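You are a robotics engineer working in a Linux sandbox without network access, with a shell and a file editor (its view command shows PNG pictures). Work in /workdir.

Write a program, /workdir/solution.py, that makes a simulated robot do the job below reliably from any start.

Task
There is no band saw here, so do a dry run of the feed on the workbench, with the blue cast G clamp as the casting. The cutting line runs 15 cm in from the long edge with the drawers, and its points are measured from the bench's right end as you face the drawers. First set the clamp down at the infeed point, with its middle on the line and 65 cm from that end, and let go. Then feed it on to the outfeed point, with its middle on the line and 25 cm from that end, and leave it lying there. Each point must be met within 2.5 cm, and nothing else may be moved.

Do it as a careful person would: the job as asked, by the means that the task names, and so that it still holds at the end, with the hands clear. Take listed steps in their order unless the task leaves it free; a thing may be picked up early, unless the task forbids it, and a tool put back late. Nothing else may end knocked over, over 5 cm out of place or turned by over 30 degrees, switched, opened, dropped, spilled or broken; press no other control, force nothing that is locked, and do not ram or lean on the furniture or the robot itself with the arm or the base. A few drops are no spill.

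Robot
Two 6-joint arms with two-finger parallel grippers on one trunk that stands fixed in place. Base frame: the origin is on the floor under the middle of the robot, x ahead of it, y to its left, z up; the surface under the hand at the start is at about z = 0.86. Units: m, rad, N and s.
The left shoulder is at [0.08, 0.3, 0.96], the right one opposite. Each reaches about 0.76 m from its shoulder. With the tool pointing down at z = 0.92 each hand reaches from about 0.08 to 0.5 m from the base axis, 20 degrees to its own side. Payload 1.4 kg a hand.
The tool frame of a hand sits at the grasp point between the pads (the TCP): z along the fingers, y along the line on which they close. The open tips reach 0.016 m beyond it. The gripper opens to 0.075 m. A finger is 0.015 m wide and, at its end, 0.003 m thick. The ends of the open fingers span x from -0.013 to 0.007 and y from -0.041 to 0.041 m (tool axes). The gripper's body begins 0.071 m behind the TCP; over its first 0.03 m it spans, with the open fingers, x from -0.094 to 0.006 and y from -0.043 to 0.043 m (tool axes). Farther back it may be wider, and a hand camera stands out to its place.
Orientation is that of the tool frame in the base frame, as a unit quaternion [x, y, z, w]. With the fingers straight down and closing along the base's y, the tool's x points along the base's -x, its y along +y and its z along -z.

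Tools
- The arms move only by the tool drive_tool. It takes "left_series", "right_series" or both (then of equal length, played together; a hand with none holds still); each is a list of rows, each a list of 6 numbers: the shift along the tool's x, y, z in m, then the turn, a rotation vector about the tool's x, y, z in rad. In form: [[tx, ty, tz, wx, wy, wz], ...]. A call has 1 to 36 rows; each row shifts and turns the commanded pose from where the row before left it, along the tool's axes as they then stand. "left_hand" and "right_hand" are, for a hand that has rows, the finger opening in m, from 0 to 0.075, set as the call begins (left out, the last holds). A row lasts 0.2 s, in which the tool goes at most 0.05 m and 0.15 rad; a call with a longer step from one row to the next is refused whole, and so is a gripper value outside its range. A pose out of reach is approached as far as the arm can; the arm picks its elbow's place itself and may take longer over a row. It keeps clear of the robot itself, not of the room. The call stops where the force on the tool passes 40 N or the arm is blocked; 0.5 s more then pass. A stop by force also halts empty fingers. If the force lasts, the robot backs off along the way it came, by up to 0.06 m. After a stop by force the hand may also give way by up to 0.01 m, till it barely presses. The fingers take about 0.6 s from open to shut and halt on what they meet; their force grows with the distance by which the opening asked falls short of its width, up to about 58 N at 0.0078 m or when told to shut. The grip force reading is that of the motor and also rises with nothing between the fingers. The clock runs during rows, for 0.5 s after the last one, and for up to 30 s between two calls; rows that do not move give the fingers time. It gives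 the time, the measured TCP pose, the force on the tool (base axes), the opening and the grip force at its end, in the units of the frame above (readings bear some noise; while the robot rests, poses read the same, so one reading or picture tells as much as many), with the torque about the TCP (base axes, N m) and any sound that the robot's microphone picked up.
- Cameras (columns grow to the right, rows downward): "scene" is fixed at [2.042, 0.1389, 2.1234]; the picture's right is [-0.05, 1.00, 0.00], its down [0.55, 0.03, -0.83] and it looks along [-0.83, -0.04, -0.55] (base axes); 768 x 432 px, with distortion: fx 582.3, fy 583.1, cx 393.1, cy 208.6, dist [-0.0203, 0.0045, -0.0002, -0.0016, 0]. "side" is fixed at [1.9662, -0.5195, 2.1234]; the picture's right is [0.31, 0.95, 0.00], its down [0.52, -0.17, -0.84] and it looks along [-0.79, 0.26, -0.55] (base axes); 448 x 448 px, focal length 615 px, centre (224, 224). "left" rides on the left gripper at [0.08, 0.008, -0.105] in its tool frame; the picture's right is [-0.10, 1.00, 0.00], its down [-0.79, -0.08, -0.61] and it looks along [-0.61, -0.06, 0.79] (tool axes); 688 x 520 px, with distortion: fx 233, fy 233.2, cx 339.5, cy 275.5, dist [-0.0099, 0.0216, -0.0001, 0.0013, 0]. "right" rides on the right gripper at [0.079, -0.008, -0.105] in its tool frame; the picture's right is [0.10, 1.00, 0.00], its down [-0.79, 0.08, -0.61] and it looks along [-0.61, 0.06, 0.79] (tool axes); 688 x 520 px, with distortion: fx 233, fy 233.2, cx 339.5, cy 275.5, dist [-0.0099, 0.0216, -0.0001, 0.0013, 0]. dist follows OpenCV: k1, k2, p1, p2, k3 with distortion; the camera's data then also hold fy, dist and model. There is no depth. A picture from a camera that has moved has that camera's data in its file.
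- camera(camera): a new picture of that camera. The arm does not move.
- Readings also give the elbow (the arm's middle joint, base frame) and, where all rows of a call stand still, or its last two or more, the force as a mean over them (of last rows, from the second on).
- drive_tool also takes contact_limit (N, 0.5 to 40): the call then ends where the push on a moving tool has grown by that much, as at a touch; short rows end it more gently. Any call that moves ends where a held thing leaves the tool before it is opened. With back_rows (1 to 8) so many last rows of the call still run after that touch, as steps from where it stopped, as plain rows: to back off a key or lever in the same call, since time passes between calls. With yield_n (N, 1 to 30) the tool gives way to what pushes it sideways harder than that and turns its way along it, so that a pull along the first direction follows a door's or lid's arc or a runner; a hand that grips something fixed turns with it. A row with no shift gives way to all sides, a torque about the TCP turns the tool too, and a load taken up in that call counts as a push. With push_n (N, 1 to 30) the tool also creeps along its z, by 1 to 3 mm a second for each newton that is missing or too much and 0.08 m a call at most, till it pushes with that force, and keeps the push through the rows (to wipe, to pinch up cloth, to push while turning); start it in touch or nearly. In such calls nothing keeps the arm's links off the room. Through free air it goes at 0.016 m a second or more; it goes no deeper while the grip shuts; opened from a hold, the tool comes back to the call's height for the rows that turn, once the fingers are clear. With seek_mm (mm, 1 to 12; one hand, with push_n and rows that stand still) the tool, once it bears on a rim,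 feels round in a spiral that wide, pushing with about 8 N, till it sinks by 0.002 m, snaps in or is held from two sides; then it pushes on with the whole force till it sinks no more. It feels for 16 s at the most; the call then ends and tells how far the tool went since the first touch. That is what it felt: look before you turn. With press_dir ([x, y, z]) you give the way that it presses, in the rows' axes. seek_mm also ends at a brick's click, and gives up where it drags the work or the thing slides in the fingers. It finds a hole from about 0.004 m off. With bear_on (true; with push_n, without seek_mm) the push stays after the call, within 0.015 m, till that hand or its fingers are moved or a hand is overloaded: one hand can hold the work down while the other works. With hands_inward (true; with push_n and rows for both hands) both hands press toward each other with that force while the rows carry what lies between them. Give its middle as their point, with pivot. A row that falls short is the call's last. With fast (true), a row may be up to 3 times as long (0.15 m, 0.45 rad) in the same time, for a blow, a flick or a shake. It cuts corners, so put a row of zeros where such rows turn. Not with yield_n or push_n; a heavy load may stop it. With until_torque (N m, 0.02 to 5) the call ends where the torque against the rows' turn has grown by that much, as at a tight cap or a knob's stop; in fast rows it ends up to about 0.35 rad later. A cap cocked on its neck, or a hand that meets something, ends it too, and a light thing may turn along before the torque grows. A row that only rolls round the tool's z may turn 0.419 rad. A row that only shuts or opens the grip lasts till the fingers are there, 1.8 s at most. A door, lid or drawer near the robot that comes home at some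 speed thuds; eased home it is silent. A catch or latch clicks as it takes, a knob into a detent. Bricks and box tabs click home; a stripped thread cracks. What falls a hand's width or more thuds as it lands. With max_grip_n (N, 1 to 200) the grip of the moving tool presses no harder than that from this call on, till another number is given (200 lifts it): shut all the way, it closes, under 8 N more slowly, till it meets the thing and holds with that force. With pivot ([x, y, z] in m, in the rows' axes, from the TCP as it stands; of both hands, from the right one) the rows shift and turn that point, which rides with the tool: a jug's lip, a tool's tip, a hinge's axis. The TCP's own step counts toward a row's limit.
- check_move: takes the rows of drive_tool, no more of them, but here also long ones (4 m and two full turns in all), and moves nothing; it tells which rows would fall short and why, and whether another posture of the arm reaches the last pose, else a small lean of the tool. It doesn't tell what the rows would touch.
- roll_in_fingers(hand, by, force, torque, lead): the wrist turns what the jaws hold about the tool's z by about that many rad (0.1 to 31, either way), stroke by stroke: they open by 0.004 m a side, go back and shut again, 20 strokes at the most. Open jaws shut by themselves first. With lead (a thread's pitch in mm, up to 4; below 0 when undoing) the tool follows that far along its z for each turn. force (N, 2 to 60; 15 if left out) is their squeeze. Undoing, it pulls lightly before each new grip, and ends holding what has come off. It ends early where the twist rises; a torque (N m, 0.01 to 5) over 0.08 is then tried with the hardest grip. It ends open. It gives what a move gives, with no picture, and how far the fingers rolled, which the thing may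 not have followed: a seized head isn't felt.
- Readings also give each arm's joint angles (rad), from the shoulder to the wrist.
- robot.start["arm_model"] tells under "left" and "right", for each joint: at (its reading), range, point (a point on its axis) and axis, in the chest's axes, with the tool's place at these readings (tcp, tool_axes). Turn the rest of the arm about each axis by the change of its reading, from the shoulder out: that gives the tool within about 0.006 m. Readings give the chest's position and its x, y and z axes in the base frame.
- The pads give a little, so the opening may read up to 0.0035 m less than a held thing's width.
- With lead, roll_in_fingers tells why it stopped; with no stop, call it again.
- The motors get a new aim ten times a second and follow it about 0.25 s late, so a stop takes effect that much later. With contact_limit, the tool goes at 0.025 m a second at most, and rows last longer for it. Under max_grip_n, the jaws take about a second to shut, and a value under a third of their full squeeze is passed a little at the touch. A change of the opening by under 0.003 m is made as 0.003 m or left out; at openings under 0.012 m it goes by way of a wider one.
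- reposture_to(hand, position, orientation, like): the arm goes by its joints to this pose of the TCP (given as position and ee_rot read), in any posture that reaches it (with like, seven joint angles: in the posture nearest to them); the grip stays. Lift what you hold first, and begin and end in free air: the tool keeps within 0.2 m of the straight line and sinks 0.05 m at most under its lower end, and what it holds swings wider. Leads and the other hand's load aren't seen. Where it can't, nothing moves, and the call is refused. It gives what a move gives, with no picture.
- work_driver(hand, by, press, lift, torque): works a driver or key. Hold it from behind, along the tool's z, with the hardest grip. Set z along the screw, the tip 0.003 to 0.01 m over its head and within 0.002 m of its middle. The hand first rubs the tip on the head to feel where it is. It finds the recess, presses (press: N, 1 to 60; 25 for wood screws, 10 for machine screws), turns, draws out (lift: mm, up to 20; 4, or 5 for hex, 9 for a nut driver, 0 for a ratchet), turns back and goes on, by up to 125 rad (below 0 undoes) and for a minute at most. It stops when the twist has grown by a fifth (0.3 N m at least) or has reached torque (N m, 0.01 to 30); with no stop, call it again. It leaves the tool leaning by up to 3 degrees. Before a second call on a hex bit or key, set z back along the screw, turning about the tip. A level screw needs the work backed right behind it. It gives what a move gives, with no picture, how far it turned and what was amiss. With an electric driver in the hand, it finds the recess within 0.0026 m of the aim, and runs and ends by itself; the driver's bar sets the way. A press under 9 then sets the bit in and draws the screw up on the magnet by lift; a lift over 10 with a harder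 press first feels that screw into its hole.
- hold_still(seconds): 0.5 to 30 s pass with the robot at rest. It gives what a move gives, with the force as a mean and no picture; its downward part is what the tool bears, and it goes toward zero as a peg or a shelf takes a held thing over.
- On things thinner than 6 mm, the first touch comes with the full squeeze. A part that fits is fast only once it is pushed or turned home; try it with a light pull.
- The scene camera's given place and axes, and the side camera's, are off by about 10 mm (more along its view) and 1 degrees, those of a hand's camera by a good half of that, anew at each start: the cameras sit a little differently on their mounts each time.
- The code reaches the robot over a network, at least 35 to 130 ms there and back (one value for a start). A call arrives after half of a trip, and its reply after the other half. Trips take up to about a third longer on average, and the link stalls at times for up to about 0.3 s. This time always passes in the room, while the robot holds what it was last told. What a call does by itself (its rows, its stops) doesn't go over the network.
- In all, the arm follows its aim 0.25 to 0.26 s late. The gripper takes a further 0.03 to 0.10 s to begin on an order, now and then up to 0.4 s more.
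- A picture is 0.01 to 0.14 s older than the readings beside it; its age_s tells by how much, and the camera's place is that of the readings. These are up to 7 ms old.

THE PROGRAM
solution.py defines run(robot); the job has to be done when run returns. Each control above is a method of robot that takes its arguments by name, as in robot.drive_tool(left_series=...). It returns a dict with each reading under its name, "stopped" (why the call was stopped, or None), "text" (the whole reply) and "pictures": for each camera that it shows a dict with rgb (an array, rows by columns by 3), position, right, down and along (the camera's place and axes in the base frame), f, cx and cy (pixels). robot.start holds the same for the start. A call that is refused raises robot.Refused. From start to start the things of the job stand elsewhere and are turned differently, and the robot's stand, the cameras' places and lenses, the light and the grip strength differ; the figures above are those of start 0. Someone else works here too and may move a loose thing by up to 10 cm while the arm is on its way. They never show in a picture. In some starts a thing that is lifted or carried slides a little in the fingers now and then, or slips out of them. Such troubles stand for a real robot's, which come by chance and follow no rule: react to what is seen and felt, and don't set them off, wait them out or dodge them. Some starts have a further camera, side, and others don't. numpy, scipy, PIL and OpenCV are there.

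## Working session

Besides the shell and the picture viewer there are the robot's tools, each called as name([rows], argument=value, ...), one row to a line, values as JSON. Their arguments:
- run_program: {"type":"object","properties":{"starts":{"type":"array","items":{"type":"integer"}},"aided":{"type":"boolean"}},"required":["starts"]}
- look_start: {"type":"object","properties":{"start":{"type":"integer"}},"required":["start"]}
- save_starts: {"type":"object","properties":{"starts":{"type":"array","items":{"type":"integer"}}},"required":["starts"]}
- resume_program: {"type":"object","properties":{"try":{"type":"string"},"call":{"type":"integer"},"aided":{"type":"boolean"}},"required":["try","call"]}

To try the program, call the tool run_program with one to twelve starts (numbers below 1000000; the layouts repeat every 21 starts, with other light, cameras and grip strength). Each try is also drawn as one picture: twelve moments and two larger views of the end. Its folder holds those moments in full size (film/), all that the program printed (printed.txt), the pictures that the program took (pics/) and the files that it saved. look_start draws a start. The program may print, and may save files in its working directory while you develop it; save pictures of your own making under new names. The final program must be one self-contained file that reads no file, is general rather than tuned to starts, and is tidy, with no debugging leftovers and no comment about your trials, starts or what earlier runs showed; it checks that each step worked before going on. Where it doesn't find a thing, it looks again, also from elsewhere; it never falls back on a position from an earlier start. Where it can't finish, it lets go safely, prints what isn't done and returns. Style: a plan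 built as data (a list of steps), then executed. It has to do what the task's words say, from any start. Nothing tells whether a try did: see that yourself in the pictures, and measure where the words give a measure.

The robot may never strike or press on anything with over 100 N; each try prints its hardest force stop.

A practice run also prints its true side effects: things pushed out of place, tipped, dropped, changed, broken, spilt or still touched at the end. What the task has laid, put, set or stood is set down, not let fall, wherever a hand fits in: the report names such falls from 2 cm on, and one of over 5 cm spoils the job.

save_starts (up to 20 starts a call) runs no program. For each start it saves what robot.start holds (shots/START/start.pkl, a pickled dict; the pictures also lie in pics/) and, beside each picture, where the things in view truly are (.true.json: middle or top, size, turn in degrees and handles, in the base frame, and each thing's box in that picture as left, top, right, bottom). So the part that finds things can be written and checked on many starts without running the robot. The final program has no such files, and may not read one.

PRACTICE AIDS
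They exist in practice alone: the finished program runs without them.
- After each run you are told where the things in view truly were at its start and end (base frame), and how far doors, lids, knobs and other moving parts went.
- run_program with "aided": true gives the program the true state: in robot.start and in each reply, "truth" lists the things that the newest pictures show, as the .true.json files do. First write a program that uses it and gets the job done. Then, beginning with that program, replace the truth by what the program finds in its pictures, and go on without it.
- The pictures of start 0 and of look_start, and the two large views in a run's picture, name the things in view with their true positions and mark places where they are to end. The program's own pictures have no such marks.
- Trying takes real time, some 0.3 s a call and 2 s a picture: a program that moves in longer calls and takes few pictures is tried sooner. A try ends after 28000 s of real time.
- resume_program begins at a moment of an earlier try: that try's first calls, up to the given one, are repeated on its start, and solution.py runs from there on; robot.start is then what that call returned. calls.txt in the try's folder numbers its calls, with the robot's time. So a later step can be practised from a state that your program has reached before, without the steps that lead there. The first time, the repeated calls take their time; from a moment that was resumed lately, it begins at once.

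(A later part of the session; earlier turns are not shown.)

```bash
cd /workdir && cat prog.py && cat mk.sh && cat dev.py
```

```text
"""Dry run of a band saw feed on the workbench, with the blue G clamp as the casting.

The bench frame has its origin at the top's right corner on the drawers' side; x runs in from
that edge and y along it. A raised hand camera sees the edges, the plank seams and the clamp
in one picture, which places the clamp on the bench whatever the arm's readings are off by.
The hand then finds the clamp again from close by, takes it by its screw and moves it by the
distance that is missing. Units are m and rad, and degrees for the hand's attitudes.
"""
import copy
import itertools

import cv2
import numpy as np
from scipy import ndimage
from scipy.optimize import least_squares
from scipy.spatial.transform import Rotation

INFEED, OUTFEED = np.array([0.15, 0.65]), np.array([0.15, 0.25])
TOLERANCE, CLOSE_ENOUGH = 0.025, 0.012
LIFT = 0.045  # As told to the arm, which sags by nearly half of it under the clamp.

PLAN = [
    ("find the bench and the clamp", "prepare", {}),
    ("set the clamp down at the infeed point and let go", "bring", {"goal": INFEED, "lift": LIFT}),
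    ("feed the clamp on to the outfeed point", "bring", {"goal": OUTFEED, "lift": 0.0, "start": INFEED}),
    ("take the hands clear", "withdraw", {}),
]

TOP, PLANK, PLANKS = 0.86, 0.154, 5
OPEN, HALF_OPEN, ON_SCREW = 0.042, 0.022, (0.006, 0.014)
HOVER = 0.06
ATTEMPTS = 10
HANDING_OVER = 300  # The strain of a grasp that a change of hands is worth.
CLOSE_DOUBT = (0.02, 0.02, 0.012, 0.08, 0.08, 0.2)  # Of the clamp's place and turn, in a close look.

# The clamp's frame has its origin in its middle; x points to its back and y to the tommy bar.
LYING = 0.0135
SCREW = np.array([-0.022, 0.005, 0.0])

# Hand, position in the bench frame and attitude from which the bench is looked over.
VIEWPOINTS = [
    ("left", (0.025, 0.45, 0.23), (-148, 34, -4)),
    ("right", (0.02, 0.30, 0.22), (138, 39, -15)),
    ("left", (0.015, 0.40, 0.20), (-157, 37, 0)),
    ("right", (0.06, 0.14, 0.19), (90, 22, -22)),
]
PARKING = {"left": ((0.28, 0.48, 1.0), (-20, 10, 5)), "right": ((0.28, -0.52, 1.0), (20, 10, -5))}

# The outer and inner edge of a finger as its camera sees them, from the pad's face, in the tool frame.
FINGER_EDGES = ([(0.003, 0.005, 0.017), (0.0056, 0.0055, 0.002), (0.0076, 0.007, -0.014), (0.0126, 0.013, -0.042)],
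                [(-0.003, 0, 0.016), (-0.014, 0, 0.004), (-0.024, 0, -0.014), (-0.034, 0, -0.032)])
FINGER_ROOT = [(0.018, 0.022, -0.065), (-0.045, 0, -0.065)]
GRIPPER_BODY = np.array(list(itertools.product((-0.03, 0.01), (-0.065, 0.065), (-0.066, -0.12))))


class Trouble(Exception):
    """Something did not go as it should."""


# ---------------------------------------------------------------- geometry

def unit(vectors):
    return vectors / np.linalg.norm(vectors, axis=-1, keepdims=True)


def turn(vector):
    return cv2.Rodrigues(np.array(vector, float))[0]


def turn_vector(matrix):
    return Rotation.from_matrix(matrix).as_rotvec()


def about_z(angle):
    return turn([0, 0, angle])


def attitude(yaw, lean_x, lean_y):
    """A tool that points down, turned by yaw, with its tips leant towards x and y."""
    return turn(np.radians([lean_y, -lean_x, 0])) @ about_z(np.radians(yaw)) @ np.diag([-1.0, 1, -1])


class Pose:
    def __init__(self, position, rotation=np.eye(3)):
        self.position, self.rotation = np.array(position, float), rotation

    def __mul__(self, other):
        return Pose(self.position + self.rotation @ other.position, self.rotation @ other.rotation)

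    def inverse(self):
        return Pose(-self.position @ self.rotation, self.rotation.T)

    def moved(self, shift, spin=(0, 0, 0)):
        return Pose(self.position + shift, turn(spin) @ self.rotation)

    def raised(self, height):
        return self.moved((0, 0, height))

    def way_to(self, other):
        """The shift and the spin that lead to another pose."""
        return other.position - self.position, turn_vector(other.rotation @ self.rotation.T)

    def yaw(self):
        return np.arctan2(-self.rotation[0, 1], self.rotation[1, 1])

    def distance(self, point):
        """How far this is from a point, seen from above."""
        return np.linalg.norm(self.position[:2] - point[:2])


class View:
    """A picture, the pose of its camera in some frame, and the pixels that the gripper hides."""

    def __init__(self, picture):
        self.rgb = picture["rgb"].astype(np.float32)
        self.hidden = np.zeros(self.rgb.shape[:2], np.uint8)
        axes = np.transpose([picture[key] for key in ("right", "down", "along")])
        self.camera = Pose(picture["position"], Rotation.from_matrix(axes).as_matrix())
        self.dist = np.array(picture.get("dist", np.zeros(5)), float)
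        self.focus = picture["f"], picture.get("fy", picture["f"])
        self.centre = picture["cx"], picture["cy"]

    def taken_from(self, camera):
        view = copy.copy(self)
        view.camera = camera
        return view

    def inside(self, frame):
        """The same view, told in the frame that has this pose."""
        return self.taken_from(frame.inverse() * self.camera)

    def pixels(self, points):
        x, y, z = np.moveaxis((points - self.camera.position) @ self.camera.rotation, -1, 0)
        x, y = (c / np.maximum(z, np.hypot(x, y) / 2.5 + 1e-9) for c in (x, y))
        k1, k2, p1, p2, k3 = self.dist
        r = x * x + y * y
        gain = 1 + r * (k1 + r * (k2 + r * k3))
        bent = x * gain + 2 * p1 * x * y + p2 * (r + 2 * x * x), y * gain + 2 * p2 * x * y + p1 * (r + 2 * y * y)
        return np.stack(bent, -1) * self.focus + self.centre

    def sample(self, image, points):
        """The values of an image where these points lie in it, or those at its border."""
        u, v = np.moveaxis(self.pixels(points), -1, 0)
        return ndimage.map_coordinates(image, [v, u], order=1, mode="nearest")

    def sees(self, points):
        free = np.pad(1.0 - self.hidden[2:-2, 2:-2], 2)
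        return self.sample(free, points) > 0.99

    def hull(self, mask, points):
        """Fill in the outline of a convex body."""
        corners = np.round(16 * self.pixels(points.reshape(-1, 3))).astype(np.int32)
        cv2.fillConvexPoly(mask, cv2.convexHull(corners), 1, shift=4)


def level_grid(xs, ys, z=0.0):
    return np.stack(np.meshgrid(xs, ys, [z], indexing="ij"), -1)[:, :, 0]


# ---------------------------------------------------------------- seeing the gripper

def mount_error(view, opening):
    """How far a hand's camera sits from its given place, by the outline of the open fingers (tool frame)."""
    red, green, blue = cv2.split(np.log(cv2.GaussianBlur(view.rgb, (0, 0), 0.7) + 10))
    points, outward = [], []
    for side in (-1, 1):
        for edge, way in zip(FINGER_EDGES, (side, -side)):
            for ends in zip(edge, edge[1:]):
                points += list((np.linspace(*ends, 5, endpoint=False) + (0, opening / 2, 0)) * (1, side, 1))
                outward += [(0, 0.0008 * way, 0)] * 5
    best = np.zeros(3)
    for span in (np.linspace(-0.012, 0.012, 13), np.linspace(-0.002, 0.002, 9)):
        shifts = best + np.array(list(itertools.product(span, span, 1.7 * span))) @ view.camera.rotation.T
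        outline = np.array(points) - shifts[:, None]
        warmer, lighter = (view.sample(image, outline + outward) - view.sample(image, outline - outward)
                           for image in (red - blue, green))
        contrast = np.tanh(warmer / 0.25) + np.tanh(np.maximum(lighter, -0.3 * lighter) / 0.4)
        best = shifts[contrast.mean(1).argmax()]
    return best


def gripper_mask(view, opening):
    """The pixels that the gripper covers in a view that is told in the tool frame."""
    mask = np.zeros_like(view.hidden)
    finger = np.concatenate([*FINGER_EDGES, FINGER_ROOT]) + (0, opening / 2, 0)
    for part in (finger, finger * (1, -1, 1), GRIPPER_BODY):
        view.hull(mask, part)
    return cv2.dilate(mask, np.ones((5, 5)))


# ---------------------------------------------------------------- seeing the bench

def line_marks(view, length):
    """Weighted rays to where a 'seam', an 'edge' along the bench or an 'end' across it shows."""
    cell = 0.002
    grid = level_grid(np.arange(-0.2, PLANK * PLANKS + 0.03, cell), np.arange(-0.2, length, cell))
    above = np.stack([view.sample(channel, grid) for channel in cv2.split(np.log(view.rgb + 10))], -1)
    seen = ndimage.minimum_filter(view.sees(grid), 9, mode="constant")
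    marks = {}
    for kind, axis in (("seam", 0), ("edge", 0), ("end", 1)):
        image = ndimage.gaussian_filter(above, (4, 0.7, 0) if axis else (0.7, 4, 0))
        if kind == "seam":
            level = -image.mean(2)
            strength = (level - np.maximum(np.roll(level, 3, axis), np.roll(level, -3, axis))) / 0.12
        else:
            level, step = (np.linalg.norm(np.roll(image, n, axis) - np.roll(image, -n, axis), axis=2) for n in (1, 4))
            strength = np.minimum(level, step) / 0.4
        before, after = np.roll(level, 1, axis), np.roll(level, -1, axis)
        found = seen & (level > before) & (level >= after) & (strength > 0.25)
        points = grid[found]
        points[:, axis] += 0.5 * cell * (before - after)[found] / (before + after - 2 * level)[found]
        marks[kind] = unit(points - view.camera.position), np.minimum(strength[found], 1)
    return marks


def line_profile(marks, spin, step):
    """How much the marks crowd at each angle from the vertical, seen along the bench."""
    rays = marks[0] @ turn(spin).T
    bins = ((np.arctan2(rays[:, 0], -rays[:, 2]) + np.pi) / step).astype(int)
    counts = np.bincount(bins, marks[1], int(2 * np.pi / step) + 2).astype(float)
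    return np.maximum(ndimage.gaussian_filter1d(counts, 1) - ndimage.uniform_filter1d(counts, 15), 0)


def plank_direction(marks, reach, pixel):
    """The turn of the camera that lines the seams and the long edges up with the y axis."""
    lengthwise = [np.concatenate(pair) for pair in zip(marks["seam"], marks["edge"])]

    def sharpness(spin, step):
        profile = line_profile(lengthwise, spin, step)
        return np.sqrt(np.sort(profile[profile == ndimage.maximum_filter1d(profile, 15)])[-5:]).sum()

    best = np.zeros(3)
    for offsets, step in ((np.linspace(-reach, reach, 41), pixel), (np.linspace(-reach, reach, 17) / 8, pixel / 2)):
        best = max((best + (a, 0, b) for a in offsets for b in offsets), key=lambda spin: sharpness(spin, step))
    return best


def register(view, tool, doubt):
    """Where a tool truly is, by the bench's edges and seams in its camera's view, or None.

    The view and the tool's pose as read are told in the bench frame as far as that is known.
    """
    marks, pixel = line_marks(view, 0.9), 1 / view.focus[0]
    lever = view.camera.position - tool.position
    spin = plank_direction(marks, 3 * doubt[3], pixel)

    def camera(change):
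        return tool.position + change[:3] + turn(change[3:]) @ lever

    def on_top(change, rays):
        place, rays = camera(change), rays @ turn(change[3:]).T
        return place - rays * place[2] / np.minimum(rays[:, 2:], -0.01)

    def misses(change, rays, point, direction):
        return rays @ turn(change[3:]).T @ unit(np.cross(point - camera(change), direction)) / pixel

    # Across the bench, the edge and the seams form a comb; only the edge tells one plank from the next.
    comb = [("seam" if k else "edge", k * PLANK) for k in range(PLANKS)]
    pitch, dx, dz = np.meshgrid(np.arange(-3, 3, 0.04) * doubt[4], np.arange(-3 * doubt[0], 3 * doubt[0], 0.001),
                                np.linspace(-2, 2, 5) * doubt[2], indexing="ij")
    x, _, z = turn(spin) @ lever
    x, z = tool.position[0] + x + pitch * z + dx, tool.position[2] + z - pitch * x + dz
    score = -0.15 * ((pitch / doubt[4])**2 + (dx / doubt[0])**2 + (dz / doubt[2])**2)
    for kind, offset in comb:
        profile = np.sqrt(ndimage.maximum_filter1d(line_profile(marks[kind], spin, pixel / 2), 3)) * (1 if offset else 3)
        score += profile[((np.arctan2(offset - x, z) + pitch + np.pi) / (pixel / 2)).astype(int)]
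    best = np.unravel_index(score.argmax(), score.shape)
    change = np.r_[dx[best], 0, dz[best], turn_vector(turn([0, pitch[best], 0]) @ turn(spin))]

    # Along it, the end is the strongest line across the first planks.
    rays, weights = marks["end"]
    x, y, _ = on_top(change, rays).T
    weights = weights * ((x > 0) & (x < 3 * PLANK))
    slopes, places = np.arange(-0.06, 0.06, 0.004), np.arange(-1, 1, 0.01) * (0.02 + 3 * doubt[1])
    along = (np.abs(y - slope * (x - PLANK) - places[:, None]) < 0.003 for slope in slopes)
    votes, place, on_end = max(((near @ weights, place, near) for rows in along for place, near in zip(places, rows)),
                               key=lambda line: line[0])
    change[1] -= place
    end = rays[on_end], weights[on_end], ((0, 0, 0), (1, 0, 0))

    for gate in (2.5, 1.5, 1.2):
        lines = [end]
        for kind, offset in comb:
            (rays, weights), line = marks[kind], ((offset, 0, 0), (0, 1, 0))
            near = (np.abs(misses(change, rays, *line)) < gate) & (on_top(change, rays)[:, 1] > 0)
            lines.append((rays[near], weights[near], line))
        change = least_squares(lambda c: np.concatenate([c / doubt] + [0.35 * w * misses(c, r, *l) for r, w, l in lines]),
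                               change, x_scale=0.01).x
    DBG['n']=[int(w.sum()) for _,w,_ in lines]; DBG['score']=score[best]; DBG['second']=score[np.abs(dx-dx[best])>0.04].max(initial=0); DBG['groups']=[on_top(change,g[0]) for g in lines]; DBG['change']=change #DBG
    if min(weights.sum() for _, weights, _ in lines[:4]) < 40 or np.abs(change / doubt).max() > 4:
        return None
    return tool.moved(change[:3], change[3:])


# ---------------------------------------------------------------- seeing the clamp

def clamp_parts():
    """The blue parts of the clamp as rows of cross sections: the ribbed bow, the boss and the anvil."""
    bend = np.linspace(0, np.pi / 2, 7)
    arc = np.c_[np.sin(bend), np.cos(bend)]
    normals = np.r_[[arc[0]] * 5, arc, [arc[-1]] * 9, arc[::-1] * (1, -1), [-arc[0]] * 5]
    near, far = (0.0105, 0.0095), (0.0105, -0.058)
    path = 0.028 * normals + np.r_[np.linspace((SCREW[0], near[1]), near, 6), [near] * 5, np.linspace(near, far, 11),
                                   [far] * 5, np.linspace(far, (-0.0195, far[1]), 6)]
    section = [*itertools.product((-0.011, 0.011), (-0.0045, 0.0045)), (0, -0.013), (0, 0.013)]
    parts = [np.array([[(*(point + out * normal), up) for out, up in section] for point, normal in zip(path, normals)])]
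    for radius, ends in ((0.0125, (0.027, 0.0495)), (0.0113, (-0.083, -0.073))):
        parts.append(np.array([[(SCREW[0] + radius * np.cos(t), y, radius * np.sin(t)) for t in np.arange(16) * np.pi / 8]
                               for y in np.linspace(*ends, 3)]))
    return parts


CLAMP_PARTS = clamp_parts()
CLAMP_POINTS = np.concatenate([part.reshape(-1, 3) for part in CLAMP_PARTS])
< truncated lines 316-446 >
...         link = Pose(points[-1] - rotation @ point, rotation)
        pose = link * self.tool
        return pose, np.c_[np.cross(axes, pose.position - points), 0.2 * np.array(axes)].T

    def solve(self, pose, margin=0.08):
        """Joint angles for a pose, this far inside their ranges, or None."""
        angles = self.home
        for _ in range(25):
            now, jacobian = self.forward(angles)
            shift, spin = now.way_to(pose)
            miss = np.r_[shift, 0.2 * spin]
            if np.linalg.norm(miss) < 3e-4:
                return angles
            step = jacobian.T @ np.linalg.solve(jacobian @ jacobian.T + 1e-4 * np.eye(6), miss)
            angles = np.clip(angles + step / max(1, np.abs(step).max() / 0.4),
                             self.range[:, 0] + margin, self.range[:, 1] - margin)
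        return None

    def play(self, poses, grip=None, feeling=False):
        """Drive through the poses. A stop is trouble, unless the hand is feeling its way."""
        options = {"contact_limit": 18} if feeling else {}
        if grip is not None:
            options[self.side + "_hand"] = grip
        for first in range(0, len(poses), 36):
            path = [self.aim] + poses[first:first + 36]
            rows = [np.concatenate(np.array(a.way_to(b)) @ a.rotation).tolist() for a, b in zip(path, path[1:])]
            try:
                reply = self.robot.drive_tool(**{self.side + "_series": rows}, **options)
            except self.robot.Refused as refusal:
                raise Trouble(f"a move was refused: {refusal}")
            self.note(reply)
            stop = reply["stopped"] or "out of reach" in reply["text"] and f"the {self.side} hand fell short"
            self.aim = self.pose if stop else path[-1]
            log(self.side[0],len(rows),'aim',path[-1].position.round(3),'err',((self.pose.position-path[-1].position)*1000).round(0),'F',reply[self.side+'_contact_force'],'w',self.opening,'t',reply['time'],stop or '') #DBG
            if stop and not feeling:
                raise Trouble(stop)
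            if stop:
                return

    def line(self, pose, pace=0.025, **options):
        shift, spin = self.aim.way_to(pose)
        count = int(max(np.linalg.norm(shift) / pace, np.linalg.norm(spin) / (4 * pace))) + 1
        self.play([self.aim.moved(shift * t, spin * t) for t in np.arange(1, count + 1) / count], **options)

    def swing(self, pose, **options):
        """Go to a pose by turning the joints evenly, which stays within their ranges."""
        start, end = self.solve(self.aim, margin=-0.1), self.solve(pose)
        if start is None or end is None:
            raise Trouble(f"the {self.side} hand has no way there")
        for count in itertools.count(int(np.abs(end - start).max() / 0.14) + 1):
            path = [self.aim] + [self.forward(angles)[0] for angles in np.linspace(start, end, count + 1)[1:]]
            if all((np.linalg.norm(a.way_to(b), axis=1) < (0.045, 0.14)).all() for a, b in zip(path, path[1:])):
                return self.play(path[1:], **options)

    def reach(self, pose, rounds, **options):
        """Go to a pose, aiming past it by as much as the soft joints leave the tool behind."""
        for _ in range(rounds):
            if np.linalg.norm(pose.position - self.pose.position) > 0.003:
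                self.line(pose.moved(np.clip(self.aim.position - self.pose.position, -0.02, 0.02)), 0.012, **options)

    def grip(self, opening):
        self.play([self.aim] * 2, grip=opening, feeling=True)

    def holds_screw(self):
        return ON_SCREW[0] < self.opening < ON_SCREW[1]


class Grasp:
    """A hold across the clamp's screw, pitched along it and rolled round it to reach farther."""

    def __init__(self, arm, way, pitch, roll):
        self.arm, self.rotation = arm, attitude(90 * way, roll, pitch * way)
        self.name = arm.side, way, pitch, roll #DBG
        self.strain = pitch**2 + 3 * roll**2

    def pose(self, clamp, opening=OPEN):
        """Where the tool has the screw between its fingers, and the lower tip just clears the bench."""
        rotation = about_z(clamp.yaw()) @ self.rotation
        local = clamp.rotation.T @ rotation
        tips = np.array([(x, y * (opening / 2 + 0.003), 0.016) for x in (-0.01, 0.005) for y in (-1, 1)])
        centred = SCREW + 0.003 * local[:, 0]
        too_low = 0.001 - LYING - centred[2] - np.min(tips @ local[2])
        return Pose((clamp * Pose(centred + local[:, 2] * too_low / local[2, 2])).position, rotation)

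    def reaches(self, clamp):
        """Whether the arm can hold the clamp there and lift it, with some reach to spare."""
        pose = self.pose(clamp)
        pose = pose.moved(0.02 * unit((pose.position - self.arm.points[0]) * (1, 1, 0)))
        return all(self.arm.solve(pose.raised(height), (0.08,) * 5 + (0.25,)) is not None for height in (HOVER, 0))


def lying_at(point, yaw):
    return Pose((*point[:2], LYING), about_z(yaw))


# ---------------------------------------------------------------- the job

class Job:
    def __init__(self, robot):
        self.robot = robot
        self.arms = {side: Arm(robot, side) for side in ("left", "right")}
        self.unparked = list(self.arms.values())
        self.grasps = sorted((Grasp(*choice) for choice in itertools.product(
            self.arms.values(), (-1, 1), range(-10, 31, 5), range(-40, 41, 5))), key=lambda grasp: grasp.strain)
        # Until the bench is seen, it is sought with its edge under the hands and the two points either side.
        self.bench = Pose((self.arms["left"].pose.position[0] - 0.04, -(INFEED[1] + OUTFEED[1]) / 2, TOP))
        self.bench_doubt = 0.05
        self.clamp = None

    def prepare(self):
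        """Lift the hands, take the bench's direction from the fixed cameras and find the clamp."""
        for arm in self.arms.values():
            arm.line(arm.aim.raised(0.08))
        views = [View(picture).inside(self.bench) for name, picture in self.robot.start["pictures"].items()
                 if name not in self.arms]
        yaw = np.mean([plank_direction(line_marks(view, 1.6), 0.15, 1 / view.focus[0])[2] for view in views])
        self.bench.rotation = about_z(-yaw)
        self.locate()

    def withdraw(self, but=None):
        for arm in self.unparked:
            if arm is not but:
                position, angles = PARKING[arm.side]
                arm.swing(Pose(position, attitude(*angles)))
        self.unparked = [but] if but else []

    def locate(self):
        """Find where the clamp lies on the bench, from one viewpoint after another."""
        in_use = [arm.side for arm in self.unparked]
        for side, position, angles in sorted(VIEWPOINTS, key=lambda viewpoint: viewpoint[0] not in in_use):
            arm, viewpoint = self.arms[side], self.bench * Pose(position, attitude(*angles))
            if arm.solve(viewpoint) is None:
                continue
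            self.withdraw(but=arm)
            arm.swing(viewpoint, grip=0.0)
            view, read = arm.look().inside(self.bench), self.bench.inverse() * arm.pose
            true = register(view, read, np.array([self.bench_doubt] * 2 + [0.007] + [0.055] * 3))
            log('REG',side,DBG['n'],round(DBG['score'],1),round(DBG['second'],1),(DBG['change'][:3]*1000).round(0),np.degrees(DBG['change'][3:]).round(1),true is not None) #DBG
            if true is None:
                continue
            self.bench = self.bench * Pose((read.position - true.position) * (1, 1, 0))
            self.bench_doubt = 0.015
            clamp = find_clamp(view.taken_from(true * read.inverse() * view.camera), lying_at((0.22, 0.45), 0),
                               (0.25, 0.45), (0.02, 0.02, 0.001, 0.01, 0.01, 0.2))
            log('LOC',DBG['shares'],DBG['pose'].position.round(3),round(np.degrees(DBG['pose'].yaw()),1),'bench',self.bench.position.round(3),round(np.degrees(self.bench.yaw()),1),truth()) #DBG
            if clamp is not None:
                self.clamp = lying_at(clamp.position, clamp.yaw())
                return
        raise Trouble("the clamp or the bench's corner is not to be seen")

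    def leg(self, clamp, point):
        """The easiest grasp that takes the clamp onto the line and along it to a point, and its route."""
        on_line = lying_at((point[0], clamp.position[1]), clamp.yaw())
        ends = [lying_at(point, yaw) for yaw in (np.pi * round(clamp.yaw() / np.pi), clamp.yaw())]
        for grasp in self.grasps:
            if grasp.reaches(self.bench * clamp) and grasp.reaches(self.bench * on_line):
                for end in ends:
                    if grasp.reaches(self.bench * end):
                        return grasp.strain, grasp, [on_line, end]
        return np.inf, None, []

    def next_leg(self, goal):
        """Straight to the goal, or to the line before the robot's chest, where the other hand can take over."""
        strain, grasp, route = self.leg(self.clamp, goal)
        between = goal[0], self.bench.inverse().position[1]
        if strain > HANDING_OVER and self.clamp.distance(between) > 0.03:
            first = self.leg(self.clamp, between)
            if first[1] and max(first[0], self.leg(first[2][-1], goal)[0]) + HANDING_OVER < strain:
                _, grasp, route = first
        if grasp is None:
            raise Trouble("the clamp lies out of reach")
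        log('LEG',grasp.name,strain,route[-1].position.round(3)) #DBG
        return grasp, route

    def take(self, grasp):
        """Close a hand on the screw. Returns the clamp's pose as that hand's readings have it."""
        arm, seen = grasp.arm, self.bench * self.clamp
        self.withdraw(but=arm)
        arm.swing(grasp.pose(seen).raised(HOVER), grip=OPEN)
        for allowed, height, rounds in ((0.035, 0.03, 2), (0.012, 0, 1), (0.012, 0, 1)):
            before, seen = seen, find_clamp(arm.look(), seen, (0.12, 0.12), CLOSE_DOUBT)
            log('SEE',DBG['shares'],((DBG['pose'].position-before.position)*1000).round(0),np.degrees(turn_vector(DBG['pose'].rotation)).round(1),truth()) #DBG
            if seen is None or seen.distance(before.position) > allowed:
                raise Trouble("the clamp is not where it was")
            arm.reach(grasp.pose(seen).raised(height), rounds, feeling=height == 0)
        log('MISS',((grasp.pose(seen).position - arm.pose.position)*1000).round(0)) #DBG
        if np.linalg.norm(grasp.pose(seen).position - arm.pose.position) > 0.01:
            raise Trouble("the fingers did not get round the screw")
        arm.line(arm.aim.moved(grasp.pose(seen).way_to(grasp.pose(seen, HALF_OPEN))[0]), grip=HALF_OPEN, feeling=True)
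        arm.grip(0.0)
        if not arm.holds_screw():
            raise Trouble("the fingers did not close on the screw")
        return seen

    def carry(self, arm, seen, route, lift):
        """Move the held clamp along a route and leave it resting on the bench at its end."""
        hold = seen.inverse() * Pose(arm.pose.position, arm.aim.rotation)
        start = self.bench * self.clamp
        route = [seen.moved(*start.way_to(self.bench * place)) for place in route]
        end = route[-1] = route[-1].raised(min(0, TOP + LYING - seen.position[2]))
        try:
            for place in [seen] * (lift > 0) + route:
                arm.line((place * hold).raised(lift), 0.018)
        finally:
            if lift and arm.holds_screw():
                arm.line(arm.aim.raised((end * hold).position[2] - arm.aim.position[2]), feeling=True)
        if not arm.holds_screw():
            raise Trouble("the clamp slipped out of the fingers")
        held = find_clamp(arm.look(), arm.pose * hold.inverse(), (0.05, 0.05), CLOSE_DOUBT)
        log('HELD',DBG['shares'],((end.position-DBG['pose'].position)*1000).round(0),truth()) #DBG
        if held is not None:
            place = arm.pose.position + end.position - held.position
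            for _ in range(3):
                if arm.pose.distance(place) > 0.004:
                    arm.line(arm.aim.moved((place - arm.pose.position) * (1, 1, 0)), 0.01)

    def let_go(self, arm):
        """Ease off, so that the hand does not spring away, then open the fingers and rise."""
        if arm.opening < HALF_OPEN + 0.01:
            arm.line(Pose(arm.pose.position, arm.aim.rotation), feeling=True)
            arm.grip(OPEN)
        arm.line(arm.aim.raised(max(0, TOP + 0.025 + HOVER - arm.pose.position[2])), 0.015)

    def bring(self, goal, lift, start=None):
        """Bring the clamp to a point, beginning at another if one is given, and see that it lies there."""
        for _ in range(ATTEMPTS):
            if start is not None and self.clamp.distance(start) > 0.8 * TOLERANCE:
                print("The clamp was moved off its starting point; putting it back.")
                self.bring(start, LIFT)
            grasp, route = self.next_leg(goal)
            set_down = False
            try:
                seen = self.take(grasp)
                start = None
                self.carry(grasp.arm, seen, route, lift)
                set_down = True
            except Trouble as trouble:
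                print(f"Looking again, as {trouble}.")
            finally:
                self.let_go(grasp.arm)
            self.locate()
            if set_down and self.clamp.distance(goal) < CLOSE_ENOUGH:
                print(f"The clamp lies {1000 * self.clamp.distance(goal):.0f} mm from the point.")
                return
        raise Trouble(f"the clamp is still {1000 * self.clamp.distance(goal):.0f} mm from the point")


def run(robot):
    job = Job(robot)
    for number, (name, action, arguments) in enumerate(PLAN):
        try:
            getattr(job, action)(**arguments)
        except Trouble as trouble:
            print(f"Stopped, as {trouble}. Not done: " + "; ".join(step[0] for step in PLAN[number:]) + ".")
            return
        print(f"Done: {name}.")
DBG={} #DBG
def log(*a): print(*a,file=DBG['out'],flush=True) #DBG
def truth(): return DBG.get('truth','') #DBG
if [ "$1" = dev ]; then cat prog.py dev.py > solution.py; else grep -v '#DBG$' prog.py > solution.py; fi
python3 -m py_compile solution.py

import pickle,traceback,time
_run=run
class Rec:
    def __init__(s,r): s.r=r; s.start=r.start; s.Refused=r.Refused; s.L=[('start','',r.start,r.start)]; s.last=r.start
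    def drive_tool(s,**k): s.last=s.r.drive_tool(**k); return s.last
    def camera(s,camera):
        r=s.r.camera(camera=camera); s.L.append(('pic',camera,r,s.last))
        t=[t for t in r.get('truth',[]) if t['name']=='g clamp']
        DBG['truth']=f"#{len(s.L)-1} "+(f"TRUE {t[0]['centre']} {t[0]['yaw']+90} tilt {t[0]['tilt']}" if t else '')
        return r
def run(robot):
    np.set_printoptions(suppress=True,linewidth=200)
    DBG['out']=open('out.txt','w'); R=Rec(robot)
    try: _run(R)
    except Exception: print(traceback.format_exc()[-600:])
    pickle.dump(R.L,open('log.pkl','wb'))
```

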